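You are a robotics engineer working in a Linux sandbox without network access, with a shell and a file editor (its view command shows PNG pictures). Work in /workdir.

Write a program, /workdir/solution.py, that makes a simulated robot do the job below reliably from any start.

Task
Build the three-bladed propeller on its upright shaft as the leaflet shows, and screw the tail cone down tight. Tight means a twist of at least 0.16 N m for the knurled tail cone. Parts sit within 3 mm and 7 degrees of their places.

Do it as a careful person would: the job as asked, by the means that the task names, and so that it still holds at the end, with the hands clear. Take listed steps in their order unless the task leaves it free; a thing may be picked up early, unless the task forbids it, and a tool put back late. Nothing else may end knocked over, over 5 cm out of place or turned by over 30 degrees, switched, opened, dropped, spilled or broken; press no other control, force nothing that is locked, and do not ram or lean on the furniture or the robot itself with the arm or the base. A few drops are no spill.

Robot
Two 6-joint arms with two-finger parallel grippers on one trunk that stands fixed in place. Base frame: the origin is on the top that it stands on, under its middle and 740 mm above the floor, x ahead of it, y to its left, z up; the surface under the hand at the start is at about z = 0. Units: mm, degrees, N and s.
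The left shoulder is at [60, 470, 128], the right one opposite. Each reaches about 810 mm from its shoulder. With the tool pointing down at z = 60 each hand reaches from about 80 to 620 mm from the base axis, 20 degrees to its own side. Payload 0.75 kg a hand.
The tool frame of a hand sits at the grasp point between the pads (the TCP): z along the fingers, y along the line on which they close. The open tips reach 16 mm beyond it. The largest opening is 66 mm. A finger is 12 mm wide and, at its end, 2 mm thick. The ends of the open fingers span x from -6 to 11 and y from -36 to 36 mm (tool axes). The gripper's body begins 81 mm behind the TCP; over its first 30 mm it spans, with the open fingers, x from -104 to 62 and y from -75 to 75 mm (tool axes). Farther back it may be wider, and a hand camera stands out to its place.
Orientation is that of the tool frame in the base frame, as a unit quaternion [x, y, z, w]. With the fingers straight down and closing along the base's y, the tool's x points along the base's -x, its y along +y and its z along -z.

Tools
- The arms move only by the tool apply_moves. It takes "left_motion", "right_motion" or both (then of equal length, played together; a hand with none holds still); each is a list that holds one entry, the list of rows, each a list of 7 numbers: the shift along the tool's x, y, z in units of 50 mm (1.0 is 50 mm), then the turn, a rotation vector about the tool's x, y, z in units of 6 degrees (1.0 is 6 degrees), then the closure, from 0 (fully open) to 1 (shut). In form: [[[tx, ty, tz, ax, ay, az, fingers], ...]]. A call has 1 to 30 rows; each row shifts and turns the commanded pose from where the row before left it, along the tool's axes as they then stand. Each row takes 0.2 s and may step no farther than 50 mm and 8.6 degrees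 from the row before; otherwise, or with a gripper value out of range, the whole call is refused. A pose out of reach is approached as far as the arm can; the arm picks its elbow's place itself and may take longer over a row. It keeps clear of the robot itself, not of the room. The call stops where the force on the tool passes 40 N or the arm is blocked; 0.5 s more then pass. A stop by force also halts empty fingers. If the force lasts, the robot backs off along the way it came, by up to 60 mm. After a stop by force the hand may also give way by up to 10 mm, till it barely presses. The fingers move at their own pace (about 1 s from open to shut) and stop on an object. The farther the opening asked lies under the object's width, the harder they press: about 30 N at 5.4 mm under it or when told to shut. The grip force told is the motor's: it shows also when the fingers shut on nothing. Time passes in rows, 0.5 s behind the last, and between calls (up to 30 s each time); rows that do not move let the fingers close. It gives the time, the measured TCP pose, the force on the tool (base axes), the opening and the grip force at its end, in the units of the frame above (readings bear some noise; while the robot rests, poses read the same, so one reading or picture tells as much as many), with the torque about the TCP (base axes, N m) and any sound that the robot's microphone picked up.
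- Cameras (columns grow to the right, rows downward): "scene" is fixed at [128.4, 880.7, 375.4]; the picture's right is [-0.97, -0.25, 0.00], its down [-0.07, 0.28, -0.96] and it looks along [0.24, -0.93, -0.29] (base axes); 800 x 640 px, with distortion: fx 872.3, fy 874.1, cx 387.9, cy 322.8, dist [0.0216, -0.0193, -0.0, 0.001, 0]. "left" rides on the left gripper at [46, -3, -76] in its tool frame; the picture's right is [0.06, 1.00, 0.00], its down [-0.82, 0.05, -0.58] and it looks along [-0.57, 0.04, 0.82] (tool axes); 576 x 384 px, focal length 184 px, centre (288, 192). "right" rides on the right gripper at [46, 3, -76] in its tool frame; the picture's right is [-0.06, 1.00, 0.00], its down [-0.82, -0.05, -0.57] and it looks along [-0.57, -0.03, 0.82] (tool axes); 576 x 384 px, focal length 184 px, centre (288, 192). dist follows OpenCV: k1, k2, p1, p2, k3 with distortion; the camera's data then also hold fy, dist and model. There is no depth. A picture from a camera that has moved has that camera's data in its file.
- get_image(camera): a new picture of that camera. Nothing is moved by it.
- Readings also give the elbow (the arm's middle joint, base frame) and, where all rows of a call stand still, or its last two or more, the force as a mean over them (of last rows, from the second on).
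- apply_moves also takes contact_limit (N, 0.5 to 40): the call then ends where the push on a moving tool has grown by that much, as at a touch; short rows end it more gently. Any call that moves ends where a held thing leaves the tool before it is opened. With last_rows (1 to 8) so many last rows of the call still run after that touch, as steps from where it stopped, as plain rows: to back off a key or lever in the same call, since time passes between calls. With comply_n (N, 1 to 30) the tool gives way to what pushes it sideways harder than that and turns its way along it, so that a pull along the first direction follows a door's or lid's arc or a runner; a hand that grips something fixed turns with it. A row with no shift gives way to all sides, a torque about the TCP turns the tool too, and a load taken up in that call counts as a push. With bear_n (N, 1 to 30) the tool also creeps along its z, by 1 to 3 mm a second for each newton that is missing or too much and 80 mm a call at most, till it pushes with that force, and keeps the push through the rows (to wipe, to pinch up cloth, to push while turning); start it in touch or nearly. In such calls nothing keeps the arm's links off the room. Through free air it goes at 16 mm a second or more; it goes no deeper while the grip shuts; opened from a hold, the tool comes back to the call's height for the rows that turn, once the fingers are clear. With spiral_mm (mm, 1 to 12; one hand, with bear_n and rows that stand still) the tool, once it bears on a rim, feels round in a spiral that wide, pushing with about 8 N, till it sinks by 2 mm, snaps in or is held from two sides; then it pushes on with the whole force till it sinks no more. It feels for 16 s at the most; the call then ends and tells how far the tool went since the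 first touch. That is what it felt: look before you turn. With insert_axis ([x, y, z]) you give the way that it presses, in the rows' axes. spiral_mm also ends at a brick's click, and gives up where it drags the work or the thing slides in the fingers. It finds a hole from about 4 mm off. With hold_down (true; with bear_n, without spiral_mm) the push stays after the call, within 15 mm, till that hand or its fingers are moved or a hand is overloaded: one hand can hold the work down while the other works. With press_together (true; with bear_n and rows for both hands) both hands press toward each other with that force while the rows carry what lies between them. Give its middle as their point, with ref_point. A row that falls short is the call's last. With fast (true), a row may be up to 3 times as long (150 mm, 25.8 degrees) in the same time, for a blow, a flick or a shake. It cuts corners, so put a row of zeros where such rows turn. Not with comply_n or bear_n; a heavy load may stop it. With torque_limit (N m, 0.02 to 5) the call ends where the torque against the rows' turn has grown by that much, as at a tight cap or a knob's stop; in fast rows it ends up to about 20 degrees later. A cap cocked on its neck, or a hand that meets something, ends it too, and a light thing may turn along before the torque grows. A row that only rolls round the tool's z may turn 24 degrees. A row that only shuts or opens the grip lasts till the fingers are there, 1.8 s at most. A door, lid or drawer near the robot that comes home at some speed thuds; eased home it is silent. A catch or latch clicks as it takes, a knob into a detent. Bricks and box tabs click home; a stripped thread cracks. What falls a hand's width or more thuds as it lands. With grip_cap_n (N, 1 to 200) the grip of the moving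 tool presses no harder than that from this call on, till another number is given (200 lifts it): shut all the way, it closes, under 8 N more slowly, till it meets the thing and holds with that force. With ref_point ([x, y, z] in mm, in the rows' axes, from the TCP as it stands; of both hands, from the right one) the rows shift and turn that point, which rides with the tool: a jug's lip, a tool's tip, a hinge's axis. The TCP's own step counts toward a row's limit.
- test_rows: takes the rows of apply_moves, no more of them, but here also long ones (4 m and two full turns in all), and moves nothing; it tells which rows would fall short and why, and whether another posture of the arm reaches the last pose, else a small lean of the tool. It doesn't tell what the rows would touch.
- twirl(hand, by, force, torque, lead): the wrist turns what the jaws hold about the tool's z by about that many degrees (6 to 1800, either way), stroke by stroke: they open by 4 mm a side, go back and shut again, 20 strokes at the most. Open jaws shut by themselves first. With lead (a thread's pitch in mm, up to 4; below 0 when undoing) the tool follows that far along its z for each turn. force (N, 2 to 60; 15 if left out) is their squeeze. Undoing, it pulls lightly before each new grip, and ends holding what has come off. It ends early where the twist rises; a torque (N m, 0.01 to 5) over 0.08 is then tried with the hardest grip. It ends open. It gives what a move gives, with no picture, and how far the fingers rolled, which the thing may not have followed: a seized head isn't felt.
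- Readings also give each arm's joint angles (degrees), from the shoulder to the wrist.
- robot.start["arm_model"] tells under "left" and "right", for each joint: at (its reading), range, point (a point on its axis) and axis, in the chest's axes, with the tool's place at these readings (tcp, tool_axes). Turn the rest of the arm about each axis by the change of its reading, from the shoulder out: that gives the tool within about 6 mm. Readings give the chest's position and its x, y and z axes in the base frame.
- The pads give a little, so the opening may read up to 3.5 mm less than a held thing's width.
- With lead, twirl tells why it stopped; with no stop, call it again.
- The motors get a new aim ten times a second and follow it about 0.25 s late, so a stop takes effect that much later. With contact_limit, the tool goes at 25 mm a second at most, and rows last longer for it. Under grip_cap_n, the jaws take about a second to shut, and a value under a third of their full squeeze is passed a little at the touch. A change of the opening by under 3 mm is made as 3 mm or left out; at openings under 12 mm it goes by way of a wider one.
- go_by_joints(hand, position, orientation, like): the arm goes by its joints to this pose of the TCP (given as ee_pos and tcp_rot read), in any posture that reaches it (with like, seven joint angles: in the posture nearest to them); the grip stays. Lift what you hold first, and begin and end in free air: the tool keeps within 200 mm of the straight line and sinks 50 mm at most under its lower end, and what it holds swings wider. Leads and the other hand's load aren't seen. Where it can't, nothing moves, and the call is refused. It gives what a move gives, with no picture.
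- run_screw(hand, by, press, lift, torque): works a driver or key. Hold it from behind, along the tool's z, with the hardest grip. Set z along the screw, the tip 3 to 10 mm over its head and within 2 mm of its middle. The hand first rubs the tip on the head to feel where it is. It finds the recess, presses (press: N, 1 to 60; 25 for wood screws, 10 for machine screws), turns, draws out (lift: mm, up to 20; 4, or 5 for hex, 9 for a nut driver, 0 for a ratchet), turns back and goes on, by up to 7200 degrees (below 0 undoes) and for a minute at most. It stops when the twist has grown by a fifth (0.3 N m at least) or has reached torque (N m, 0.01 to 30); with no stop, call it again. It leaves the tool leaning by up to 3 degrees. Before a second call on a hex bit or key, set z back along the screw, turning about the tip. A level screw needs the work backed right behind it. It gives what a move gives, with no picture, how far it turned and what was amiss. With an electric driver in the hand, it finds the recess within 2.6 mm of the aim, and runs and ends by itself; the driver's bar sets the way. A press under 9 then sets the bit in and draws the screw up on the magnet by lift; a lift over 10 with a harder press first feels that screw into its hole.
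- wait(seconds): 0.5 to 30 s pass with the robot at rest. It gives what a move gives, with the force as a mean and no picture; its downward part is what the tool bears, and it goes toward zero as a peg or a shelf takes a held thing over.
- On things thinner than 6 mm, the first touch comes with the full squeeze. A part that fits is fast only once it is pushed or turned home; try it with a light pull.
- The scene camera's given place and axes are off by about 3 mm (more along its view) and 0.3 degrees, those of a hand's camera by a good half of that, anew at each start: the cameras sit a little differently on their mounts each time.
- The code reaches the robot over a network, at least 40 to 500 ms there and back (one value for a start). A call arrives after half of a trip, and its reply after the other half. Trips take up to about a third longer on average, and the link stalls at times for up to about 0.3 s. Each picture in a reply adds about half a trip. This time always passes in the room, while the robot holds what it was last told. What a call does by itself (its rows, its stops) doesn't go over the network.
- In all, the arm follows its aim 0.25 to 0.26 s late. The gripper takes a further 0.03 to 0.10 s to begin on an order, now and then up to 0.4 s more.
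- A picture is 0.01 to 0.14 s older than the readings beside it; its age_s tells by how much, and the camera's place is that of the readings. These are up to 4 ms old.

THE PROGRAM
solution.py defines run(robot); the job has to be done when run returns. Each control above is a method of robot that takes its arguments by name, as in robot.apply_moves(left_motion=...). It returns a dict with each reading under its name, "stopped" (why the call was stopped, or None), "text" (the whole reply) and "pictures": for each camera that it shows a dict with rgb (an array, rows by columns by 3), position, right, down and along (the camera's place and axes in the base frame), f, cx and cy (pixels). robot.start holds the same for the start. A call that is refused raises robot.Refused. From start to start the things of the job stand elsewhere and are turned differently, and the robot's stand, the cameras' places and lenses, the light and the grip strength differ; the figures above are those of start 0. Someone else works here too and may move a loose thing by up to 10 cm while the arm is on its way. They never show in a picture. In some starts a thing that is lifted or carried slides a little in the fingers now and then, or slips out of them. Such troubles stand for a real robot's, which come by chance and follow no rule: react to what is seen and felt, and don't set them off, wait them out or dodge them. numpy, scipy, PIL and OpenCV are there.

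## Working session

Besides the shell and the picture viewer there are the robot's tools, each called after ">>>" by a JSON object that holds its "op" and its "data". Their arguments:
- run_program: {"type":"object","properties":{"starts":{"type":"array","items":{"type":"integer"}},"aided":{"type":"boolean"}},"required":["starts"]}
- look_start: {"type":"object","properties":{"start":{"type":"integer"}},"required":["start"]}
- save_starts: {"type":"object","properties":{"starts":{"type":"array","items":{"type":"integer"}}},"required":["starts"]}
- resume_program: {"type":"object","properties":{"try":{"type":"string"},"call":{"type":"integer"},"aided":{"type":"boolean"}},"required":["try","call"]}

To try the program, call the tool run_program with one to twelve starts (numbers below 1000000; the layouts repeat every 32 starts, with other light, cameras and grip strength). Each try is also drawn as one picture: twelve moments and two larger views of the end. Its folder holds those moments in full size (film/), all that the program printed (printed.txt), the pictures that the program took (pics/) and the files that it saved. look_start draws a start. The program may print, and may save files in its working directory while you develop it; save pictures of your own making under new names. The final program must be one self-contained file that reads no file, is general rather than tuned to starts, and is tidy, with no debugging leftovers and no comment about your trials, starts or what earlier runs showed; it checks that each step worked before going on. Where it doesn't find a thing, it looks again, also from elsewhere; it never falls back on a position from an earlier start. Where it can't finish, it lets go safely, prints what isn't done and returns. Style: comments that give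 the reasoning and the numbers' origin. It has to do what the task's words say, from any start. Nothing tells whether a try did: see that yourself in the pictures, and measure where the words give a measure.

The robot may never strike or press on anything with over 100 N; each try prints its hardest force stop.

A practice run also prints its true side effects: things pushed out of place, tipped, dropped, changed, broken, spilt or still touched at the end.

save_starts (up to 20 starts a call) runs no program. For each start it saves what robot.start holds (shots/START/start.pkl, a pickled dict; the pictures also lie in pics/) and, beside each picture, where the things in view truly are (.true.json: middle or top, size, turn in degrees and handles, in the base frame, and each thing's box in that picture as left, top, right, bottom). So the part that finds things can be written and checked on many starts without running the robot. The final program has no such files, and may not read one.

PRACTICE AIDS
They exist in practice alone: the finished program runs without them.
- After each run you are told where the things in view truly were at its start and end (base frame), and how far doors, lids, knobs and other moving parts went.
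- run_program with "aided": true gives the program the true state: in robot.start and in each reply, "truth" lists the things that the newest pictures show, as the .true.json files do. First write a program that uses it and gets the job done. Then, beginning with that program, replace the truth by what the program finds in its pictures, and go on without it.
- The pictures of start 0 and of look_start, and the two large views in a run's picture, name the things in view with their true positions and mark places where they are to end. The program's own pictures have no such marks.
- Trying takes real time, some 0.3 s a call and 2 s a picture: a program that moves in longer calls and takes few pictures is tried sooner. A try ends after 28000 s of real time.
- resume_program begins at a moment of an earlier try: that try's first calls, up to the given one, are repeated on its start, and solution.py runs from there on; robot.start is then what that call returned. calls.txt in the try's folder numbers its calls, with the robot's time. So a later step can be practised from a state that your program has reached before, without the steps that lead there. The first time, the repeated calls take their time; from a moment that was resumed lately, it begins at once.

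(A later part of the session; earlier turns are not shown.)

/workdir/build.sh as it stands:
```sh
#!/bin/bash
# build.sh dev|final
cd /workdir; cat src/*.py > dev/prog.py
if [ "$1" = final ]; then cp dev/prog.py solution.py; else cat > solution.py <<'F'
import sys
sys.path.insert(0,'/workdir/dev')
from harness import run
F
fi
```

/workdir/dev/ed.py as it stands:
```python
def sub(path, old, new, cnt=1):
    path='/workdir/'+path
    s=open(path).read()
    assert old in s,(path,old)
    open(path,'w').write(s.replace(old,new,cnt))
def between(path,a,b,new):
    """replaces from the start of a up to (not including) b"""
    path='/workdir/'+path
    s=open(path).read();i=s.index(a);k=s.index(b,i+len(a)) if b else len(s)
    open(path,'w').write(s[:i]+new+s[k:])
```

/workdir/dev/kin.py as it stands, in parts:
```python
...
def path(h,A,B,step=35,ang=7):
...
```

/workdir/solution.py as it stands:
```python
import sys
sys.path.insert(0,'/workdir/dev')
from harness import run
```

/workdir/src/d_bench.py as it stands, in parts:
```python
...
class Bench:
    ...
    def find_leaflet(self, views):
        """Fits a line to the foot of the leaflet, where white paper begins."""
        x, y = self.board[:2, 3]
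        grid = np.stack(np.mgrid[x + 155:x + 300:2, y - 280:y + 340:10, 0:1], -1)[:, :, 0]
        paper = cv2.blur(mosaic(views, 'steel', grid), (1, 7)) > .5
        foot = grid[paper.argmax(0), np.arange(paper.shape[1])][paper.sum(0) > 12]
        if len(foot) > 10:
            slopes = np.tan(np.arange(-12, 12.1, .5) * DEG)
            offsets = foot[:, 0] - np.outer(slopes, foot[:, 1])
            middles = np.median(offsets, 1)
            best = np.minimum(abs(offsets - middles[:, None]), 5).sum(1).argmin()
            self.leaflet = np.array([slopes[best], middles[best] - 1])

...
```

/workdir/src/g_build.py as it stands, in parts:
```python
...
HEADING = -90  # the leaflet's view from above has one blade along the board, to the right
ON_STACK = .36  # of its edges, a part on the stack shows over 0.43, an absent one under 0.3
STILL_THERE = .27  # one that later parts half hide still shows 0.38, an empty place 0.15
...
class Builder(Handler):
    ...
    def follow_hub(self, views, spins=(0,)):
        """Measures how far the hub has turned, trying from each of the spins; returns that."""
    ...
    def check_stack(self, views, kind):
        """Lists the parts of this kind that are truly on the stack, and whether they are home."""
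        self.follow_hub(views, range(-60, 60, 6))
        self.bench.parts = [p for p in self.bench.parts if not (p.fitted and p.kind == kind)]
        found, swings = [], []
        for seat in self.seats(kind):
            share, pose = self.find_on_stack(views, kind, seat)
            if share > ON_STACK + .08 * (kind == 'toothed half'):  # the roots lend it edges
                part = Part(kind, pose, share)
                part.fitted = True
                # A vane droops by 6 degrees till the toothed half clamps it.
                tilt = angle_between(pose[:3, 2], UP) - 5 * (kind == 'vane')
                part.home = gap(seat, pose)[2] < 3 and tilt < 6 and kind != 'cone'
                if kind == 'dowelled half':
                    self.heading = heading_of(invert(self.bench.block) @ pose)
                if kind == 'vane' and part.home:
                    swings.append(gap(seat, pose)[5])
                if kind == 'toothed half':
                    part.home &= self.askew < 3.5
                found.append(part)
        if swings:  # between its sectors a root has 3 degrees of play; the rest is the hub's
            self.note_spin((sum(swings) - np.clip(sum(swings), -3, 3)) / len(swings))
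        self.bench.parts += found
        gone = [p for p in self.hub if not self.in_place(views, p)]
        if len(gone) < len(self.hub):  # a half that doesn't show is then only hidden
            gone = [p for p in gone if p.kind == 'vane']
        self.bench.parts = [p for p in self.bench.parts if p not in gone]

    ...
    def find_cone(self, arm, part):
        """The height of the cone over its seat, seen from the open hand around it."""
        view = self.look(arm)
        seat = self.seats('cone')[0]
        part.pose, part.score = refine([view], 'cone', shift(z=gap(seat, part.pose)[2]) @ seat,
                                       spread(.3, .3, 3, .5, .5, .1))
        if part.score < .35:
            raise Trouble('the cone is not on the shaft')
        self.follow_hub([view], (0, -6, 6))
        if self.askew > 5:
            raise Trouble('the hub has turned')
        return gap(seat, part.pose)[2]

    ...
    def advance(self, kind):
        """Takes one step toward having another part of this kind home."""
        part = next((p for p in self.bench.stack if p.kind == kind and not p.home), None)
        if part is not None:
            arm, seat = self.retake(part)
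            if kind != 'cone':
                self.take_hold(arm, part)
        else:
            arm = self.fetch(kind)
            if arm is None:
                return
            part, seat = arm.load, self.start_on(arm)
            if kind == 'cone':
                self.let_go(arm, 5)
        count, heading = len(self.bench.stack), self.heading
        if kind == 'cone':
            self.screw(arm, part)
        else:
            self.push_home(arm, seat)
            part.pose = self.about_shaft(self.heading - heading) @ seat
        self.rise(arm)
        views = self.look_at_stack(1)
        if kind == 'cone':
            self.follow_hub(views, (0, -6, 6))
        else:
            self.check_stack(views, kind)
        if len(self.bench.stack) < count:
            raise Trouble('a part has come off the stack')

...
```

```bash
cd /workdir && for s in 14 20; do echo == $s; grep -h -E "DROP|PUT ASIDE|set_down|=== PLAN|TROUBLE stop" runs/048_start$s/log.txt | awk '{k=$3$4$5$6; if(k!=p)print; p=k}' | cut -c1-110; done; awk -F'[][ ]' '$2>=838 && $2<=927' runs/048_start23/log.txt | grep -v -e miss -e gauge | cut -c1-130
```

```text
== 14
[28 0s] === PLAN bearing left cost 0.2 at [345. -28.  12.] lean 11 grip 10
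[43 92s] DROP ('bearing', 0) [323.  71. 162.]
[117 94s] === PLAN bearing left cost 14.6 at [314. -67.  30.] lean 10 grip 110
[130 268s] set_down [201.8  83.2  16.4] tilt 103.0 xhead -30.0 zhead 150
[141 289s] === PLAN bearing left cost 7.9 at [201.  82.  16.] lean 53 grip 50
[184 353s] === PLAN washer left cost 0.7 at [272. 276.  20.] lean 4 grip 0
[224 410s] === PLAN dowelled half right cost 2.7 at [457. -18.  12.] lean 20 grip 20
[241 458s] DROP ('dowelled half', 0) [384.  40. 158.]
[278 460s] === PLAN dowelled half left cost 1.6 at [429.  13.  12.] lean 10 grip 10
[318 582s] === PLAN vane left cost 2.5 at [485. 157.  15.] lean 15 grip 12
[335 628s] DROP ('vane', 0) [386. 104. 193.]
[373 630s] === PLAN vane left cost 2.1 at [437. 118.  22.] lean 20 grip 16
[414 746s] === PLAN vane right cost 3.2 at [ 330. -118.   22.] lean 29 grip 23
[430 796s] DROP ('vane', 1) [331. -90. 115.]
[470 814s] === PLAN vane right cost 9.2 at [ 407. -198.   24.] lean 35 grip 16
[486 901s] set_down [155.  -64.   11.3] tilt 18.3 xhead -60.0 zhead 1
[498 924s] === PLAN vane left cost 0.5 at [156. -63.  11.] lean 18 grip 0
[564 1040s] DROP ('vane', 2) [322.  -7. 169.]
[601 1042s] === PLAN vane right cost 16.5 at [341. -21.  21.] lean 29 grip 32
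[615 1123s] set_down [155.  -64.   11.3] tilt 18.3 xhead -60.0 zhead 1
[628 1147s] === PLAN vane left cost 1.1 at [156. -63.  11.] lean 18 grip 0
[670 1206s] === PLAN toothed half left cost 1.1 at [463.  78.  12.] lean 1 grip 0
[692 1256s] DROP ('toothed half', 0) [363.  63. 189.]
[730 1258s] === PLAN toothed half left cost 0.5 at [417.  66.  13.] lean 1 grip 0
[748 1340s] TROUBLE stopped in row 8 (left hand): the held thing left the tool
[787 1340s] === PLAN toothed half left cost 5.1 at [414.  68.  12.] lean 0 grip 0
[806 1437s] TROUBLE stopped in row 15 (left hand): the held thing left the tool
[843 1437s] === PLAN toothed half left cost 1.6 at [418.  64.  12.] lean 1 grip 0
[893 1550s] === PLAN cone left cost 12.3 at [451. 261.  30.] lean 42 grip 60
[913 1609s] set_down [180.  90.   0.] tilt 0.0 xhead 0.0 zhead 0
[915 1616s] DROP ('cone', 0) [406. 245. 162.]
[953 1618s] === PLAN cone left cost 11.4 at [448. 235.  30.] lean 39 grip 60
[971 1713s] set_down [180.  90.   0.] tilt 0.0 xhead 0.0 zhead 0
[982 1737s] === PLAN cone left cost 0.9 at [183.  88.   0.] lean 0 grip 0
== 20
[28 0s] === PLAN bearing left cost 0.2 at [270. 111.  13.] lean 10 grip 10
[44 92s] DROP ('bearing', 0) [302.  40. 162.]
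[82 94s] === PLAN bearing left cost 0.2 at [284.  80.  13.] lean 9 grip 10
[124 222s] === PLAN washer left cost 0.8 at [270. 186.  20.] lean 7 grip 10
[167 289s] === PLAN dowelled half right cost 2.2 at [431. -27.  12.] lean 12 grip 10
[186 337s] DROP ('dowelled half', 0) [384. -24. 196.]
[224 340s] === PLAN dowelled half right cost 2.0 at [419. -20.  12.] lean 11 grip 10
[269 476s] === PLAN vane right cost 0.9 at [180. -55.  11.] lean 17 grip 10
[286 518s] DROP ('vane', 0) [306.  -9. 171.]
[324 521s] === PLAN vane right cost 0.8 at [ 372. -231.   22.] lean 17 grip 0
[361 633s] === PLAN vane left cost 2.2 at [435.  85.  24.] lean 20 grip 23
[378 686s] DROP ('vane', 1) [363.  -1. 172.]
[417 688s] === PLAN vane right cost 9.8 at [391.  28.  22.] lean 41 grip 30
[460 824s] === PLAN vane left cost 17.7 at [223.  69.  20.] lean 27 grip 156
[474 868s] set_down [280.   69.9  23.3] tilt 18.3 xhead 90.0 zhead 151
[487 891s] === PLAN vane right cost 0.5 at [280.  71.  23.] lean 16 grip 10
[506 930s] DROP ('vane', 2) [301.  38. 181.]
[544 932s] === PLAN vane right cost 1.0 at [287.  62.  23.] lean 15 grip 10
[585 1046s] === PLAN toothed half left cost 0.6 at [399. 205.  13.] lean 9 grip 10
[605 1093s] DROP ('toothed half', 0) [378.  72. 160.]
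[643 1095s] === PLAN toothed half left cost 0.7 at [390. 111.  16.] lean 1 grip 10
[688 1202s] === PLAN cone left cost 16.3 at [512. 147.  22.] lean 35 grip 80
[706 1257s] set_down [180.  40.   0.] tilt 0.0 xhead 0.0 zhead 0
[708 1263s] DROP ('cone', 0) [361. 122. 139.]
[746 1265s] === PLAN cone left cost 14.5 at [394. 116.  33.] lean 52 grip 60
[766 1368s] set_down [180.  40.   0.] tilt 0.0 xhead 0.0 zhead 0
[778 1390s] === PLAN cone right cost 0.9 at [180.  37.   0.] lean 0 grip 0
[839 1422s] grip left 0 -> 15.35 25.9
[840 1424s] STOP stopped in row 8 (left hand): the torque grew by the amount asked; the commanded pose is now the measured one []
[840 1424s] roll True -80.8 twist -0.252 F [7.2, -9.1, 5.0]
[844 1424s] hub 11.3 -> -78.2
[844 1424s] TROUBLE the hub has turned
[844 1424s] RECOVER cone 1
[844 1424s] CHECKPOINT 844 recover
[855 1424s] hub 2.8 -> -75.4
[855 1424s] on_stack cone 0.58 [  4.    0.5  -0.3   2.5 -11.2   1.4]
[855 1424s] stack [('cone', False)]
[855 1424s] CHECKPOINT 855 toothed half
[855 1424s] RETAKE toothed half
[864 1464s] grip left 0 -> 25.9 26.8
[869 1467s] hub 1.6 -> -73.8
[871 1467s] hub 1.2 -> -87.6
[873 1467s] hub 0.3 -> -89.7
[881 1467s] hub -0.2 -> -89.9
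[881 1467s] on_stack toothed half 0.72 [ 0.2 -0.5  1.5 -0.8  0.9 -0.2]
[881 1467s] stack [('toot', True)]
[881 1467s] CHECKPOINT 881 cone
[881 1467s] RETAKE cone
[896 1467s] hub 0.8 -> -89.1
[896 1467s] cone 1.12 score 0.63 [ 0.   -0.23] hand [ 0.83  0.77 18.58]
[898 1512s] grip left 0 -> 15.35 27.6
[899 1514s] STOP stopped in row 3 (left hand): the torque grew by the amount asked; the commanded pose is now the measured one []
[899 1514s] roll True -144.2 twist -0.177 F [-1.3, 0.4, -0.9]
[903 1514s] hub 0.2 -> -88.9
[903 1514s] cone 1.12 score 0.61 [-0.06 -0.24] hand [ 1.04  0.25 17.82]
[907 1524s] settle False [-0.1 -0.6  1.   0.7  0.6 -0.4]
[908 1525s] grip left 0 -> 15.35 27.4
[916 1535s] snug 0.347 roll -145.3
[924 1535s] hub -0.8 -> -89.7
[926 1552s] travel left [ 1.08 -1.98  2.56 -0.94 -0.51  0.37]
[927 1553s] wall 2023.204349040985 robot 1377.25945687294 cpu 247.620763816
```

```bash
cd /workdir && for f in runs/0{38,39,40,41,46,48}_*/log.txt; do awk '/snug/{s=1;h="none"} s&&/ hub /{h=$NF} END{print h}' $f; done | awk '{if($1=="none")n++; else {a=($1+90+60+360)%120-60; printf "%.1f ",a}} END{print "\nnone",n}'
```

```text
-1.6 -0.4 0.4 0.3 1.2 0.7 -1.6 0.0 0.0 -0.6 -0.1 0.0 -0.3 -1.2 -1.2 0.2 -0.5 0.2 -0.7 1.1 -1.3 -1.1 0.1 -0.6 -0.3 0.0 1.0 -0.8 -1.2 0.9 -1.3 -1.7 -1.0 0.0 -1.3 0.3 0.9 -0.6 0.4 -0.6 -1.1 1.3 0.5 0.6 0.4 -0.1 -1.2 -1.1 0.8 0.0 0.0 -0.6 -0.4 1.5 1.1 1.2 -0.8 -1.0 0.5 -0.5 -0.4 0.0 -0.9 0.2 -1.2 0.9 0.3 1.2 -0.9 -0.7 -0.3 0.3 
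none 
```

```bash
cd /workdir && python - <<'E'
import sys;sys.path.insert(0,'dev')
from ed import *
p='src/g_build.py'
sub(p,"""            self.follow_hub(views, (0, -6, 6))
        else:
            self.check_stack(views, kind)""","""            self.follow_hub(views, ANY_SPIN)
            part.home = self.askew < ASKEW  # the last twist can drag the hub round
        else:
            self.check_stack(views, kind)""")
sub(p,"self.follow_hub(views, range(-60, 60, 6))","self.follow_hub(views, ANY_SPIN)")
sub(p,"        if self.askew > 5:\n","        if self.askew > ASKEW:\n")
sub(p,"ON_STACK = .36","ASKEW = 5  # the 7 degrees allowed, less 2 for the measurement\nANY_SPIN = range(-60, 60, 6)  # a third of a turn, in steps that a fit can bridge\nON_STACK = .36")
sub('src/d_bench.py','''"""Fits a line to the foot of the leaflet, where white paper begins."""''','''"""Fits a line to the foot of the leaflet, where white paper begins. If none shows,
        the hands go on keeping clear of any place where it could stand."""''')
E
diff -r bak/c12a src; awk 'length>100' src/*.py; grep -l "leaflet \[  0. 460" runs/0[234]*/log.txt | wc -l; cat src/a_geom.py | sed -n 60,200p | grep -n "#\|\"\"\"" | cut -c1-130
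```

```text
diff -r bak/c12a/c_arm.py src/c_arm.py
86c86,87
<     weight in each joint, and a small smooth rest. The spreads are those met in pictures.
---
>     weight in each joint, and a small smooth rest. Together the spreads make up the arm's
>     stated error of some millimetres and 2 to 6 degrees.
diff -r bak/c12a/d_bench.py src/d_bench.py
213c213,214
<         """Fits a line to the foot of the leaflet, where white paper begins."""
---
>         """Fits a line to the foot of the leaflet, where white paper begins. If none shows,
>         the hands go on keeping clear of any place where it could stand."""
diff -r bak/c12a/g_build.py src/g_build.py
9a10,11
> ASKEW = 5  # the 7 degrees allowed, less 2 for the measurement
> ANY_SPIN = range(-60, 60, 6)  # a third of a turn, in steps that a fit can bridge
123c125
<         self.follow_hub(views, range(-60, 60, 6))
---
>         self.follow_hub(views, ANY_SPIN)
297c299
<         if self.askew > 5:
---
>         if self.askew > ASKEW:
373c375,376
<             self.follow_hub(views, (0, -6, 6))
---
>             self.follow_hub(views, ANY_SPIN)
>             part.home = self.askew < ASKEW  # the last twist can drag the hub round
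0
3:    """The points as the pose T (or each of a stack of poses) places them."""
15:    """T after a step: a shift and a rotation vector, in base axes, about a point (its own
16:    origin if none is given). A stack of poses takes a stack of steps."""
28:    """The step that takes pose A to pose B, at a point given in their own axes."""
45:    """Of tuples that begin with a score, the one with the highest."""
62:    """Points of a turned shape, from its (radius, height) pairs."""
72:# ------------------------------------------------------------------------------ shapes
75:    """A union of convex solids, with samples along the edges that can show in a picture.
80:    """
116:                    # A fold under 25 degrees is a facet of a round face, not an edge.
121:        """Which points the shape hides from the eye (both in the shape's axes)."""
126:            depth = points @ planes[:, :3].T + planes[:, 3] + .15  # a face hides not itself
140:        """Points all over the surface, about step apart, for collision tests."""
```

```bash
cd /workdir && grep -n "#" src/b_vision.py | cut -c1-130; ls src
```

```text
1:# ------------------------------------------------------------------------------ vision
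22:        self.raw = picture['rgb'][:330]  # lower rows show only the gripper
27:        # Brass on wood differs more in colour than in brightness.
47:                                  * (self.raw[..., 0] < 240)),  # red is cut off in bright wood
64:        if COLOURS[kind] == 'steel':  # it mirrors the wood and the table
66:        elif COLOURS[kind] == 'brass':  # sheen and dowels look grey
137:        # pull: pixels across the edge for each mm that the sample moves.
153:        # A step of 2.5 % a pixel is about what grain and shading give by themselves.
216:# The tilts in which the turned parts come to rest, free or leaning on an edge, each with
217:# the lead in score that it needs to be believed.
222:# Scores under these mean that the part is not there; an empty place gives less than 0.
292:    # The cone's outline is too faint for its stencil alone to tell which way it points.
297:        if 'half' in kind:  # a silhouette doesn't tell where the channels point
326:    # Only the part's apparent size tells its distance from the camera, and sheen or brass
327:    # behind it can put that off by several mm. It helps that weight and pushes act vertically.
340:        elif carry(pose, grip_point)[2] < TIP + 6:  # farther out the pads would have lost it
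a_geom.py
b_vision.py
c_arm.py
d_bench.py
d_plan.py
e_job.py
f_work.py
g_build.py
```

```bash
cd /workdir && sed -n '205,400p' src/a_geom.py | cut -c1-110; ./build.sh final; python -c "
import ast;ast.parse(open('solution.py').read())"; cp -r src bak/c12b
```

```text
                points.append(a + np.outer(i / n, b - a) + np.outer(1 - j / n, c - a))
        points = np.vstack(points)
        return points[np.unique((points / step).round(), axis=0, return_index=True)[1]]


def sectors(radius, half_width, bottom, top):
    """What three channels along 0, 120 and 240 degrees leave standing of a disc."""
    edge = np.arcsin(half_width / radius)
    a = np.linspace(edge, 120 * DEG - edge, 10)
    plan = [*zip(radius * np.cos(a), radius * np.sin(a)), (half_width / 3 ** .5, half_width)]
    points = [(x, y, z) for x, y in plan for z in (bottom, top)]
    return [carry(turn(2, spin), points) for spin in (0, 120, 240)]


def vane_shape():
    """Origin in the middle of the root's hole, blade along x; the same upside down."""
    edge = np.array([(8.4, 4, 4), (12, 6.5, 5.7), (18, 9.7, 8), (26, 15, 10.3),
                     (34, 19.6, 11.4), (42, 23.3, 11.7), (48, 22.7, 10.2), (54, 20.8, 8.5),
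                     (60, 17.2, 6.5), (65, 12.1, 3.9), (68, 5, 1.5), (68.5, 0, 0)])
    other = edge * (1, -1, -1)
    sheets = [np.vstack([edge[i:i + 2], other[i:i + 2],
                         box(edge[i:i + 2, 0], (0,), (-1, 1) if i > 1 else (-4, 4))])
              for i in range(len(edge) - 1)]
    t = np.arange(1, len(edge) - 1, .25) + .125
    curve = np.array([np.interp(t, np.arange(len(edge)), c) for c in edge.T]).T
    return Shape([box((-7.6, 8.4), (-8, 8), (-6.8, 6.8))], sheets=sheets,
                 holes=[((0, 0, 6.8), 2.7, 1), ((0, 0, -6.8), 2.7, -1)],
                 curves=[curve, curve * (1, -1, -1)], step=1.2)


# All sizes were measured in close-up pictures and are good to about 0.2 mm. A turned
# part has its origin in the middle of the face that goes down.
DOWEL_CIRCLE = 17
SHAPES = {
    'bearing': Shape([lathe([(16, 0), (16, 5)]), lathe([(10.9, 5), (10.9, 28)])],
                     holes=[((0, 0, 28), 4.9, 1), ((0, 0, 0), 5, -1)]),
    'washer': Shape([lathe([(16, 0), (16, 4)])],
                    holes=[((0, 0, 4), 5.8, 1), ((0, 0, 0), 5.8, -1)]),
    'dowelled half': Shape(
        [lathe([(21, 0), (26, 4.4), (26, 8)], 48), lathe([(8, 8), (8, 22)], 24),
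         *sectors(26, 8.5, 8, 11),
         *(carry(turn(2, spin), lathe([(2.5, 8), (2.5, 19.4)], 16, (DOWEL_CIRCLE, 0)))
           for spin in (0, 120, 240))],
        holes=[((0, 0, 22), 4.9, 1), ((0, 0, 0), 4.9, -1)]),
    'vane': vane_shape(),
    'toothed half': Shape(
        [lathe([(26, 10), (26, 12.2), (19.1, 20)], 48), *sectors(25.4, 8.3, 0, 10)],
        holes=[((0, 0, 20), 4.85, 1), ((0, 0, 10), 4.85, -1)]),
    'cone': Shape([lathe([(16, 0), (16, 12)]),
                   lathe([(15.5, 12), (15.2, 17), (14.2, 22), (12.2, 27), (8.8, 32), (5, 36),
                          (1.8, 38)])], holes=[((0, 0, 0), 4.1, -1)]),
}
SKINS = {kind: shape.skin() for kind, shape in SHAPES.items()}
COLOURS = {kind: 'brass' for kind in SHAPES} | {'washer': 'red', 'cone': 'steel'}

# The board and the block have their origins on the table, under the shaft as it first stands.
BOARD_X, BOARD_Y, BOARD_TOP = (-100, 150), (-270, 270), 12
BLOCK_HALF, BLOCK_TOP, SHAFT_TOP = 55.65, 38, 115
PEGS = [(23 + 80 * i, -142) for i in (-1, 0, 1)]
RING, WASHER_POST = (40, 130), (-50, 205)
BOARD = Shape([box(BOARD_X, BOARD_Y, (0, BOARD_TOP))], step=5)
BOARD_RIM = Shape(BOARD.solids, step=5, keep=lambda p: p[:, 2] > BOARD_TOP - .1)
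# Only the top of the block shows blue; its edges are rounded by 2.2 mm.
BLOCK = Shape([np.vstack([
    box((-BLOCK_HALF + dx, BLOCK_HALF - dx), (-BLOCK_HALF + dy, BLOCK_HALF - dy), (z,))
    for inset, z in ((0, BOARD_TOP), (0, 35.8), (.17, 36.65), (.65, 37.35), (1.35, 37.83),
                     (2.2, BLOCK_TOP))
    for dx, dy in ((inset, 2.2), (2.2, inset))])], step=3,
    keep=lambda p: (p[:, 2] > 35.7) & (abs(p[:, :2]).min(1) < 52))
STEELWORK = Shape([lathe([(4.8, BLOCK_TOP), (4.8, 99)], 24),
                   lathe([(4.5, 99), (4.5, SHAFT_TOP)], 24),
                   *(lathe([(4.2, BLOCK_TOP), (4.2, 42.3)], 12, (x, y))
                     for x in (-44, 44) for y in (-44, 44))],
                  step=2, keep=lambda p: p[:, 2] > BLOCK_TOP + .1)
STANDS = Shape([*(box((x - 10.85, x + 10.85), (y - 8.9, y + 8.9), (BOARD_TOP, 24))
                  for x, y in PEGS), lathe([(17.9, BOARD_TOP), (17.9, 18.3)], 32, RING)],
               holes=[((*RING, 18.3), 8.9, 1)], step=2,
               sheets=[*(lathe([(2.5, 24), (2.5, 36)], 8, at) for at in PEGS),
                       lathe([(8, BOARD_TOP), (8, 20)], 12, WASHER_POST),
                       lathe([(4.5, 20), (4.5, 27)], 12, WASHER_POST)],
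               keep=lambda p: p[:, 2] > BOARD_TOP + .1)
# The leaflet is a card 297 mm high that leans back; its top edge stands 265 mm high.
LEAFLET_TOP, LEAFLET_RUN = 265, 134
```

>>> {"op": "run_program", "data": {"starts": [184,185,186,187,188,189,190,191,192,193,194,195]}}

```text
start 184: the program ran to its end; ended at 998 s after 532 calls; force stops 0; side effects: none; picture: runs/049_start184/film.png
truly, at the start (base frame, mm): flanged stern bearing middle [276.0, 130.0, 26.0], turned 73.0 degrees; red thrust washer middle [270.0, 230.0, 22.0], turned -90.0 degrees; dowelled hub half middle [360.0, 155.0, 29.0], turned -90.0 degrees; propeller vane middle [250.0, -143.0, 18.0], turned -48.0 degrees; propeller vane middle [343.0, -147.0, 30.0], turned -90.0 degrees; propeller vane middle [415.0, 48.0, 18.0], turned 96.0 degrees; toothed hub half middle [437.0, 221.0, 22.0], turned -37.0 degrees; knurled tail cone middle [454.0, 137.0, 26.0], turned 165.0 degrees; blue shaft block middle [320.0, 25.0, 64.0], turned -90.0 degrees; propeller board middle [345.0, 25.0, 18.0], turned -90.0 degrees; propeller leaflet middle [616.0, 14.0, 133.0], turned -91.0 degrees; yellow duster middle [329.0, 506.0, 13.0], its own corners [[216.0, 430.0, 1.0], [433.0, 436.0, 1.0], [429.0, 591.0, 1.0], [228.0, 590.0, 1.0]], 40% lying open
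truly, at the end (base frame, mm): flanged stern bearing middle [321.0, 24.0, 52.0], turned 71.0 degrees; dowelled hub half middle [321.0, 24.0, 81.0], turned -89.0 degrees; propeller vane middle [280.0, 47.0, 85.0], turned 150.0 degrees; propeller vane middle [321.0, -23.0, 85.0], turned -90.0 degrees; propeller vane middle [361.0, 48.0, 85.0], turned 31.0 degrees; toothed hub half middle [321.0, 24.0, 92.0], turned -90.0 degrees; knurled tail cone middle [321.0, 24.0, 122.0], turned 171.0 degrees; yellow duster middle [329.0, 506.0, 13.0], its own corners [[216.0, 430.0, 1.0], [433.0, 436.0, 1.0], [429.0, 591.0, 1.0], [228.0, 590.0, 1.0]], 40% lying open; red tape gun middle [344.0, 779.0, 29.0], turned 10.0 degrees; blue shaft block middle [321.0, 24.0, 64.0], turned -90.0 degrees; propeller board middle [345.0, 24.0, 18.0], turned -90.0 degrees
The propeller is built and its tail cone is tight.

start 185: the program ran to its end; ended at 942 s after 536 calls; force stops 0; side effects: none; picture: runs/049_start185/film.png
truly, at the start (base frame, mm): flanged stern bearing middle [300.0, 210.0, 20.0], turned 112.0 degrees; red thrust washer middle [220.0, 130.0, 22.0], turned -90.0 degrees; dowelled hub half middle [371.0, -10.0, 23.0], turned 84.0 degrees; propeller vane middle [162.0, -337.0, 12.0], turned 141.0 degrees; propeller vane middle [274.0, -192.0, 18.0], turned 168.0 degrees; propeller vane middle [391.0, -296.0, 18.0], turned 137.0 degrees; toothed hub half middle [349.0, 135.0, 22.0], turned -92.0 degrees; knurled tail cone middle [450.0, 122.0, 14.0], turned 19.0 degrees; blue shaft block middle [270.0, -75.0, 64.0], turned -90.0 degrees; propeller board middle [295.0, -75.0, 18.0], turned -90.0 degrees; propeller leaflet middle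 [565.0, -74.0, 133.0], turned -89.0 degrees; yellow duster middle [278.0, 406.0, 13.0], its own corners [[166.0, 330.0, 1.0], [383.0, 336.0, 1.0], [379.0, 491.0, 1.0], [178.0, 490.0, 1.0]], 40% lying open
truly, at the end (base frame, mm): flanged stern bearing middle [271.0, -75.0, 52.0], turned -13.0 degrees; dowelled hub half middle [270.0, -75.0, 81.0], turned 149.0 degrees; propeller vane middle [270.0, -122.0, 85.0], turned -90.0 degrees; propeller vane middle [312.0, -52.0, 85.0], turned 29.0 degrees; propeller vane middle [230.0, -51.0, 85.0], turned 149.0 degrees; toothed hub half middle [270.0, -75.0, 92.0], turned -90.0 degrees; knurled tail cone middle [270.0, -75.0, 122.0], turned -110.0 degrees; propeller leaflet middle [565.0, -74.0, 133.0], turned -89.0 degrees; propeller board middle [295.0, -75.0, 18.0], turned -90.0 degrees; blue shaft block middle [270.0, -75.0, 64.0], turned -90.0 degrees
The propeller is built and its tail cone is tight.

start 186: the program ran to its end; ended at 923 s after 515 calls; force stops 0; side effects: none; picture: runs/049_start186/film.png
truly, at the start (base frame, mm): flanged stern bearing middle [381.0, 229.0, 14.0], turned 177.0 degrees; red thrust washer middle [220.0, 130.0, 22.0], turned -90.0 degrees; dowelled hub half middle [410.0, -22.0, 23.0], turned 12.0 degrees; propeller vane middle [185.0, -255.0, 18.0], turned 99.0 degrees; propeller vane middle [293.0, -247.0, 30.0], turned -90.0 degrees; propeller vane middle [373.0, -247.0, 30.0], turned -90.0 degrees; toothed hub half middle [310.0, 140.0, 22.0], turned -90.0 degrees; knurled tail cone middle [394.0, -153.0, 26.0], turned -102.0 degrees; blue shaft block middle [270.0, -75.0, 64.0], turned -90.0 degrees; propeller board middle [295.0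, -75.0, 18.0], turned -90.0 degrees; propeller leaflet middle [560.0, -76.0, 133.0], turned -91.0 degrees; yellow duster middle [279.0, 406.0, 13.0], its own corners [[166.0, 330.0, 1.0], [383.0, 336.0, 1.0], [379.0, 491.0, 1.0], [178.0, 490.0, 1.0]], 40% lying open
truly, at the end (base frame, mm): flanged stern bearing middle [270.0, -75.0, 52.0], turned 116.0 degrees; red thrust washer middle [271.0, -74.0, 68.0], turned -88.0 degrees; dowelled hub half middle [271.0, -75.0, 81.0], turned 30.0 degrees; propeller vane middle [230.0, -51.0, 85.0], turned 150.0 degrees; propeller vane middle [311.0, -51.0, 85.0], turned 30.0 degrees; propeller vane middle [271.0, -121.0, 85.0], turned -90.0 degrees; toothed hub half middle [271.0, -75.0, 92.0], turned -90.0 degrees; knurled tail cone middle [271.0, -75.0, 122.0], turned 21.0 degrees; propeller leaflet middle [560.0, -76.0, 133.0], turned -91.0 degrees; propeller board middle [295.0, -75.0, 18.0], turned -90.0 degrees; blue shaft block middle [271.0, -75.0, 64.0], turned -90.0 degrees
The propeller is built and its tail cone is tight.

start 187: the program ran to its end; ended at 1061 s after 559 calls; force stops 0; side effects: none; picture: runs/049_start187/film.png
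truly, at the start (base frame, mm): flanged stern bearing middle [198.0, 361.0, 14.0], turned -111.0 degrees; red thrust washer middle [270.0, 280.0, 22.0], turned -90.0 degrees; dowelled hub half middle [438.0, -10.0, 23.0], turned -168.0 degrees; propeller vane middle [212.0, 107.0, 11.0], turned -77.0 degrees; propeller vane middle [309.0, -74.0, 18.0], turned 139.0 degrees; propeller vane middle [404.0, -140.0, 18.0], turned 76.0 degrees; toothed hub half middle [436.0, 107.0, 22.0], turned -115.0 degrees; knurled tail cone middle [394.0, 276.0, 26.0], turned 99.0 degrees; blue shaft block middle [320.0, 75.0, 64.0], turned -90.0 degrees; propeller board middle [345.0, 75.0, 18.0], turned -90.0 degrees; propeller leaflet middle [609.0, -42.0, 133.0], turned -91.0 degrees; yellow duster middle [328.0, 556.0, 13.0], its own corners [[216.0, 480.0, 1.0], [433.0, 486.0, 1.0], [429.0, 641.0, 1.0], [228.0, 640.0, 1.0]], 40% lying open
truly, at the end (base frame, mm): dowelled hub half middle [321.0, 75.0, 81.0], turned 152.0 degrees; propeller vane middle [280.0, 97.0, 85.0], turned 152.0 degrees; propeller vane middle [361.0, 99.0, 85.0], turned 32.0 degrees; propeller vane middle [321.0, 28.0, 85.0], turned -90.0 degrees; toothed hub half middle [321.0, 75.0, 92.0], turned -89.0 degrees; knurled tail cone middle [321.0, 75.0, 122.0], turned -102.0 degrees; yellow duster middle [328.0, 556.0, 13.0], its own corners [[216.0, 480.0, 1.0], [433.0, 486.0, 1.0], [429.0, 641.0, 1.0], [228.0, 640.0, 1.0]], 40% lying open; blue shaft block middle [321.0, 75.0, 64.0], turned -90.0 degrees; propeller board middle [346.0, 75.0, 18.0], turned -90.0 degrees; propeller leaflet middle [609.0, -42.0, 133.0], turned -91.0 degrees
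Starting over on a part: stopped in row 7 (left hand): the held thing left the tool
The propeller is built and its tail cone is tight.

start 188: the program ran to its end; ended at 985 s after 559 calls; force stops 0; side effects: none; picture: runs/049_start188/film.png
truly, at the start (base frame, mm): flanged stern bearing middle [257.0, 383.0, 14.0], turned -168.0 degrees; red thrust washer middle [270.0, 280.0, 22.0], turned -90.0 degrees; dowelled hub half middle [449.0, 27.0, 23.0], turned 45.0 degrees; propeller vane middle [194.0, -24.0, 12.0], turned 34.0 degrees; propeller vane middle [343.0, -97.0, 30.0], turned -90.0 degrees; propeller vane middle [453.0, -121.0, 17.0], turned 34.0 degrees; toothed hub half middle [360.0, 290.0, 22.0], turned -90.0 degrees; knurled tail cone middle [454.0, 151.0, 26.0], turned -22.0 degrees; blue shaft block middle [320.0, 75.0, 64.0], turned -90.0 degrees; propeller board middle [345.0, 75.0, 18.0], turned -90.0 degrees; yellow duster middle [329.0, 556.0, 13.0], its own corners [[216.0, 480.0, 1.0], [433.0, 486.0, 1.0], [429.0, 641.0, 1.0], [228.0, 640.0, 1.0]], 40% lying open; propeller leaflet middle [612.0, 54.0, 133.0], turned -90.0 degrees
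truly, at the end (base frame, mm): flanged stern bearing middle [321.0, 74.0, 52.0], turned 71.0 degrees; dowelled hub half middle [321.0, 74.0, 81.0], turned 30.0 degrees; propeller vane middle [280.0, 98.0, 85.0], turned 150.0 degrees; propeller vane middle [320.0, 27.0, 85.0], turned -91.0 degrees; propeller vane middle [362.0, 97.0, 85.0], turned 29.0 degrees; toothed hub half middle [321.0, 74.0, 92.0], turned -90.0 degrees; knurled tail cone middle [321.0, 74.0, 122.0], turned 129.0 degrees; yellow duster middle [328.0, 556.0, 13.0], its own corners [[216.0, 479.0, 1.0], [433.0, 486.0, 1.0], [429.0, 641.0, 1.0], [228.0, 640.0, 1.0]], 40% lying open; blue shaft block middle [321.0, 74.0, 64.0], turned -90.0 degrees; propeller board middle [345.0, 75.0, 18.0], turned -90.0 degrees; propeller leaflet middle [612.0, 54.0, 133.0], turned -90.0 degrees
Starting over on a part: stopped in row 4 (left hand): the held thing left the tool
The propeller is built and its tail cone is tight.

start 189: the program ran to its end; ended at 987 s after 487 calls; force stops 0; side effects: none; picture: runs/049_start189/film.png
truly, at the start (base frame, mm): flanged stern bearing middle [297.0, 127.0, 26.0], turned 116.0 degrees; red thrust washer middle [270.0, 180.0, 22.0], turned -90.0 degrees; dowelled hub half middle [360.0, 105.0, 29.0], turned -90.0 degrees; propeller vane middle [187.0, -137.0, 6.0], turned 91.0 degrees; propeller vane middle [345.0, -225.0, 18.0], turned -42.0 degrees; propeller vane middle [453.0, 15.0, 18.0], turned 120.0 degrees; toothed hub half middle [409.0, 202.0, 22.0], turned -68.0 degrees; knurled tail cone middle [429.0, -123.0, 26.0], turned -69.0 degrees; blue shaft block middle [320.0, -25.0, 64.0], turned -90.0 degrees; propeller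 board middle [345.0, -25.0, 18.0], turned -90.0 degrees; yellow duster middle [328.0, 456.0, 13.0], its own corners [[216.0, 380.0, 1.0], [433.0, 386.0, 1.0], [429.0, 541.0, 1.0], [228.0, 540.0, 1.0]], 40% lying open; propeller leaflet middle [628.0, 7.0, 133.0], turned -91.0 degrees
truly, at the end (base frame, mm): flanged stern bearing middle [320.0, -25.0, 52.0], turned 115.0 degrees; dowelled hub half middle [321.0, -25.0, 81.0], turned -90.0 degrees; propeller vane middle [361.0, -2.0, 85.0], turned 30.0 degrees; propeller vane middle [320.0, -72.0, 85.0], turned -90.0 degrees; propeller vane middle [280.0, -1.0, 85.0], turned 149.0 degrees; toothed hub half middle [320.0, -25.0, 92.0], turned 150.0 degrees; knurled tail cone middle [320.0, -25.0, 122.0], turned 176.0 degrees; blue shaft block middle [320.0, -25.0, 64.0], turned -90.0 degrees; propeller board middle [345.0, -25.0, 18.0], turned -90.0 degrees
The propeller is built and its tail cone is tight.

start 190: the program ran to its end; ended at 1055 s after 534 calls; force stops 0; side effects: none; picture: runs/049_start190/film.png
truly, at the start (base frame, mm): flanged stern bearing middle [185.0, 319.0, 14.0], turned -71.0 degrees; red thrust washer middle [270.0, 280.0, 22.0], turned -90.0 degrees; dowelled hub half middle [426.0, -7.0, 23.0], turned -59.0 degrees; propeller vane middle [216.0, -87.0, 14.0], turned -106.0 degrees; propeller vane middle [343.0, -97.0, 30.0], turned -90.0 degrees; propeller vane middle [418.0, -129.0, 18.0], turned 1.0 degrees; toothed hub half middle [360.0, 290.0, 22.0], turned -90.0 degrees; knurled tail cone middle [511.0, 130.0, 14.0], turned -40.0 degrees; blue shaft block middle [320.0, 75.0, 64.0], turned -90.0 degrees; propeller board middle [345.0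, 75.0, 18.0], turned -90.0 degrees; propeller leaflet middle [623.0, 78.0, 133.0], turned -91.0 degrees; yellow duster middle [329.0, 556.0, 13.0], its own corners [[216.0, 480.0, 1.0], [433.0, 486.0, 1.0], [429.0, 641.0, 1.0], [228.0, 640.0, 1.0]], 40% lying open
truly, at the end (base frame, mm): flanged stern bearing middle [321.0, 74.0, 52.0], turned -126.0 degrees; red thrust washer middle [321.0, 74.0, 68.0], turned -101.0 degrees; dowelled hub half middle [321.0, 74.0, 81.0], turned -90.0 degrees; propeller vane middle [321.0, 27.0, 85.0], turned -90.0 degrees; propeller vane middle [361.0, 97.0, 85.0], turned 30.0 degrees; propeller vane middle [280.0, 98.0, 85.0], turned 149.0 degrees; toothed hub half middle [320.0, 74.0, 92.0], turned -90.0 degrees; knurled tail cone middle [321.0, 74.0, 122.0], turned -32.0 degrees; yellow duster middle [329.0, 556.0, 13.0], its own corners [[216.0, 480.0, 1.0], [433.0, 486.0, 1.0], [429.0, 641.0, 1.0], [228.0, 640.0, 1.0]], 40% lying open; propeller leaflet middle [623.0, 78.0, 133.0], turned -91.0 degrees; blue shaft block middle [321.0, 74.0, 64.0], turned -90.0 degrees; propeller board middle [345.0, 74.0, 18.0], turned -90.0 degrees
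The propeller is built and its tail cone is tight.

start 191: the program ran to its end; ended at 904 s after 485 calls; force stops 0; side effects: none; picture: runs/049_start191/film.png
truly, at the start (base frame, mm): flanged stern bearing middle [241.0, 211.0, 20.0], turned -1.0 degrees; red thrust washer middle [220.0, 130.0, 22.0], turned -90.0 degrees; dowelled hub half middle [313.0, 116.0, 23.0], turned -74.0 degrees; propeller vane middle [107.0, -6.0, 6.0], turned -174.0 degrees; propeller vane middle [268.0, -199.0, 18.0], turned -165.0 degrees; propeller vane middle [375.0, -304.0, 18.0], turned -29.0 degrees; toothed hub half middle [412.0, 36.0, 22.0], turned -76.0 degrees; knurled tail cone middle [374.0, 111.0, 26.0], turned -146.0 degrees; blue shaft block middle [270.0, -75.0, 64.0], turned -90.0 degrees; propeller board middle [295.0, -75.0, 18.0], turned -90.0 degrees; propeller leaflet middle [575.0, -7.0, 133.0], turned -89.0 degrees; yellow duster middle [279.0, 406.0, 13.0], its own corners [[166.0, 330.0, 1.0], [383.0, 336.0, 1.0], [379.0, 491.0, 1.0], [178.0, 490.0, 1.0]], 40% lying open
truly, at the end (base frame, mm): flanged stern bearing middle [271.0, -75.0, 52.0], turned -144.0 degrees; red thrust washer middle [271.0, -75.0, 68.0], turned -9.0 degrees; dowelled hub half middle [270.0, -75.0, 81.0], turned -91.0 degrees; propeller vane middle [270.0, -122.0, 85.0], turned -90.0 degrees; propeller vane middle [230.0, -51.0, 85.0], turned 150.0 degrees; propeller vane middle [311.0, -52.0, 85.0], turned 29.0 degrees; toothed hub half middle [270.0, -75.0, 92.0], turned -90.0 degrees; knurled tail cone middle [270.0, -75.0, 122.0], turned 20.0 degrees; yellow duster middle [279.0, 406.0, 13.0], its own corners [[166.0, 330.0, 1.0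], [383.0, 336.0, 1.0], [379.0, 491.0, 1.0], [178.0, 490.0, 1.0]], 40% lying open; blue shaft block middle [270.0, -75.0, 64.0], turned -90.0 degrees; propeller board middle [295.0, -75.0, 18.0], turned -90.0 degrees; propeller leaflet middle [575.0, -7.0, 133.0], turned -89.0 degrees
The propeller is built and its tail cone is tight.

start 192: the program ran to its end; ended at 996 s after 521 calls; force stops 0; side effects: none; picture: runs/049_start192/film.png
truly, at the start (base frame, mm): flanged stern bearing middle [229.0, 179.0, 26.0], turned 163.0 degrees; red thrust washer middle [270.0, 280.0, 22.0], turned -90.0 degrees; dowelled hub half middle [429.0, 113.0, 23.0], turned 1.0 degrees; propeller vane middle [163.0, -8.0, 6.0], turned -92.0 degrees; propeller vane middle [345.0, -100.0, 18.0], turned -172.0 degrees; propeller vane middle [463.0, -75.0, 17.0], turned 67.0 degrees; toothed hub half middle [360.0, 290.0, 22.0], turned -90.0 degrees; knurled tail cone middle [460.0, 302.0, 26.0], turned 39.0 degrees; blue shaft block middle [320.0, 75.0, 64.0], turned -90.0 degrees; propeller board middle [345.0, 75.0, 18.0], turned -90.0 degrees; yellow duster middle [329.0, 556.0, 13.0], its own corners [[216.0, 480.0, 1.0], [433.0, 486.0, 1.0], [429.0, 641.0, 1.0], [228.0, 640.0, 1.0]], 40% lying open; propeller leaflet middle [620.0, 134.0, 133.0], turned -92.0 degrees
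truly, at the end (base frame, mm): flanged stern bearing middle [321.0, 75.0, 52.0], turned 164.0 degrees; dowelled hub half middle [321.0, 74.0, 81.0], turned 29.0 degrees; propeller vane middle [320.0, 27.0, 85.0], turned -91.0 degrees; propeller vane middle [281.0, 98.0, 85.0], turned 150.0 degrees; propeller vane middle [362.0, 97.0, 85.0], turned 28.0 degrees; toothed hub half middle [321.0, 75.0, 92.0], turned -91.0 degrees; knurled tail cone middle [321.0, 74.0, 122.0], turned 176.0 degrees; yellow duster middle [329.0, 556.0, 13.0], its own corners [[216.0, 480.0, 1.0], [433.0, 486.0, 1.0], [429.0, 641.0, 1.0], [228.0, 640.0, 1.0]], 40% lying open; propeller leaflet middle [620.0, 134.0, 133.0], turned -92.0 degrees; blue shaft block middle [321.0, 74.0, 64.0], turned -90.0 degrees; propeller board middle [346.0, 75.0, 18.0], turned -90.0 degrees
The propeller is built and its tail cone is tight.

start 193: the program ran to its end; ended at 1162 s after 639 calls; force stops 0; side effects: none; picture: runs/049_start193/film.png
truly, at the start (base frame, mm): flanged stern bearing middle [183.0, 269.0, 14.0], turned 92.0 degrees; red thrust washer middle [270.0, 230.0, 22.0], turned -90.0 degrees; dowelled hub half middle [396.0, 205.0, 23.0], turned 49.0 degrees; propeller vane middle [206.0, -154.0, 10.0], turned 76.0 degrees; propeller vane middle [343.0, -147.0, 30.0], turned -90.0 degrees; propeller vane middle [448.0, -151.0, 18.0], turned -90.0 degrees; toothed hub half middle [433.0, 110.0, 22.0], turned -109.0 degrees; knurled tail cone middle [458.0, -52.0, 26.0], turned 83.0 degrees; blue shaft block middle [320.0, 25.0, 64.0], turned -90.0 degrees; propeller board middle [345.0, 25.0, 18.0], turned -90.0 degrees; propeller leaflet middle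 [612.0, -19.0, 133.0], turned -90.0 degrees; yellow duster middle [328.0, 506.0, 13.0], its own corners [[216.0, 430.0, 1.0], [433.0, 436.0, 1.0], [429.0, 591.0, 1.0], [228.0, 590.0, 1.0]], 40% lying open
truly, at the end (base frame, mm): flanged stern bearing middle [321.0, 24.0, 52.0], turned -66.0 degrees; red thrust washer middle [321.0, 24.0, 68.0], turned -101.0 degrees; dowelled hub half middle [321.0, 24.0, 81.0], turned 30.0 degrees; propeller vane middle [281.0, 48.0, 85.0], turned 150.0 degrees; propeller vane middle [322.0, -23.0, 85.0], turned -89.0 degrees; propeller vane middle [362.0, 48.0, 85.0], turned 30.0 degrees; toothed hub half middle [321.0, 24.0, 92.0], turned -89.0 degrees; knurled tail cone middle [321.0, 24.0, 122.0], turned -89.0 degrees; yellow duster middle [328.0, 506.0, 13.0], its own corners [[216.0, 430.0, 1.0], [433.0, 436.0, 1.0], [429.0, 591.0, 1.0], [228.0, 590.0, 1.0]], 40% lying open; red tape gun middle [344.0, 779.0, 29.0], turned 10.0 degrees; propeller leaflet middle [612.0, -19.0, 133.0], turned -90.0 degrees; blue shaft block middle [321.0, 24.0, 64.0], turned -90.0 degrees
Starting over on a part: stopped in row 8 (left hand): the held thing left the tool
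Starting over on a part: stopped in row 7 (left hand): the held thing left the tool
The propeller is built and its tail cone is tight.

start 194: the program ran to its end; ended at 1019 s after 585 calls; force stops 0; side effects: none; picture: runs/049_start194/film.png
truly, at the start (base frame, mm): flanged stern bearing middle [162.0, 211.0, 19.0], turned 43.0 degrees; red thrust washer middle [220.0, 130.0, 22.0], turned -90.0 degrees; dowelled hub half middle [315.0, 126.0, 23.0], turned 71.0 degrees; propeller vane middle [161.0, -304.0, 11.0], turned -71.0 degrees; propeller vane middle [212.0, 64.0, 18.0], turned 176.0 degrees; propeller vane middle [407.0, -185.0, 17.0], turned -6.0 degrees; toothed hub half middle [405.0, 39.0, 22.0], turned -65.0 degrees; knurled tail cone middle [448.0, -154.0, 14.0], turned -25.0 degrees; blue shaft block middle [270.0, -75.0, 64.0], turned -90.0 degrees; propeller board middle [295.0, -75.0, 18.0], turned -90.0 degrees; propeller leaflet middle [573.0, -56.0, 133.0], turned -92.0 degrees; yellow duster middle [279.0, 406.0, 13.0], its own corners [[166.0, 330.0, 1.0], [383.0, 336.0, 1.0], [379.0, 491.0, 1.0], [178.0, 490.0, 1.0]], 40% lying open
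truly, at the end (base frame, mm): flanged stern bearing middle [270.0, -75.0, 52.0], turned -67.0 degrees; red thrust washer middle [270.0, -75.0, 68.0], turned 31.0 degrees; dowelled hub half middle [270.0, -75.0, 81.0], turned 29.0 degrees; propeller vane middle [270.0, -122.0, 85.0], turned -92.0 degrees; propeller vane middle [230.0, -52.0, 85.0], turned 150.0 degrees; propeller vane middle [311.0, -52.0, 85.0], turned 31.0 degrees; toothed hub half middle [270.0, -75.0, 92.0], turned -90.0 degrees; knurled tail cone middle [270.0, -75.0, 122.0], turned 8.0 degrees; yellow duster middle [279.0, 406.0, 13.0], its own corners [[166.0, 330.0, 1.0], [383.0, 336.0, 1.0], [379.0, 491.0, 1.0], [178.0, 490.0, 1.0]], 40% lying open; propeller leaflet middle [573.0, -56.0, 133.0], turned -92.0 degrees; propeller board middle [295.0, -75.0, 18.0], turned -90.0 degrees; blue shaft block middle [270.0, -75.0, 64.0], turned -90.0 degrees
Starting over on a part: the bearing is not where it was
The propeller is built and its tail cone is tight.

start 195: the program ran to its end; ended at 1345 s after 781 calls; force stops 0; side effects: none; picture: runs/049_start195/film.png
truly, at the start (base frame, mm): flanged stern bearing middle [326.0, -78.0, 26.0], turned -89.0 degrees; red thrust washer middle [270.0, 230.0, 22.0], turned -90.0 degrees; dowelled hub half middle [360.0, 155.0, 29.0], turned -90.0 degrees; propeller vane middle [207.0, -173.0, 13.0], turned 167.0 degrees; propeller vane middle [308.0, -195.0, 18.0], turned 115.0 degrees; propeller vane middle [473.0, -35.0, 13.0], turned 29.0 degrees; toothed hub half middle [432.0, 214.0, 22.0], turned 178.0 degrees; knurled tail cone middle [434.0, 87.0, 26.0], turned -134.0 degrees; blue shaft block middle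 [320.0, 25.0, 64.0], turned -90.0 degrees; propeller board middle [345.0, 25.0, 18.0], turned -90.0 degrees; propeller leaflet middle [629.0, 37.0, 133.0], turned -91.0 degrees; yellow duster middle [328.0, 506.0, 13.0], its own corners [[216.0, 430.0, 1.0], [433.0, 436.0, 1.0], [429.0, 591.0, 1.0], [228.0, 590.0, 1.0]], 40% lying open
truly, at the end (base frame, mm): flanged stern bearing middle [320.0, 25.0, 52.0], turned -92.0 degrees; red thrust washer middle [321.0, 24.0, 68.0], turned -98.0 degrees; dowelled hub half middle [320.0, 25.0, 81.0], turned -90.0 degrees; propeller vane middle [320.0, -22.0, 85.0], turned -91.0 degrees; propeller vane middle [361.0, 48.0, 85.0], turned 30.0 degrees; propeller vane middle [280.0, 48.0, 85.0], turned 150.0 degrees; toothed hub half middle [320.0, 24.0, 92.0], turned 149.0 degrees; knurled tail cone middle [320.0, 25.0, 122.0], turned -7.0 degrees; yellow duster middle [328.0, 506.0, 13.0], its own corners [[216.0, 430.0, 1.0], [433.0, 436.0, 1.0], [429.0, 591.0, 1.0], [228.0, 590.0, 1.0]], 40% lying open; propeller leaflet middle [629.0, 37.0, 133.0], turned -91.0 degrees; red tape gun middle [344.0, 779.0, 29.0], turned 10.0 degrees; blue shaft block middle [320.0, 25.0, 64.0], turned -90.0 degrees; propeller board middle [345.0, 25.0, 18.0], turned -90.0 degrees
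Starting over on a part: stopped in row 5 (right hand): the held thing left the tool
Starting over on a part: stopped in row 11 (left hand): the held thing left the tool
Starting over on a part: stopped in row 7 (left hand): the held thing left the tool
Starting over on a part: stopped in row 8 (left hand): the held thing left the tool
The propeller is built and its tail cone is tight.
```

```bash
cd /workdir && cp solution.py bak/solution_049.py
python - <<'E'
import cv2,numpy as np,glob
T=[]
for s in range(184,196):
    im=cv2.imread(sorted(glob.glob(f'/workdir/runs/049_start{s}/film/*.png'))[-1])
    im=cv2.resize(im,(400,320),interpolation=cv2.INTER_AREA);cv2.putText(im,str(s),(5,20),0,.7,(0,0,255),2);T.append(im)
cv2.imwrite('/workdir/pics/ends049.png',np.vstack([np.hstack(T[i:i+4]) for i in (0,4,8)]))
E
```

```text
(no output)
```

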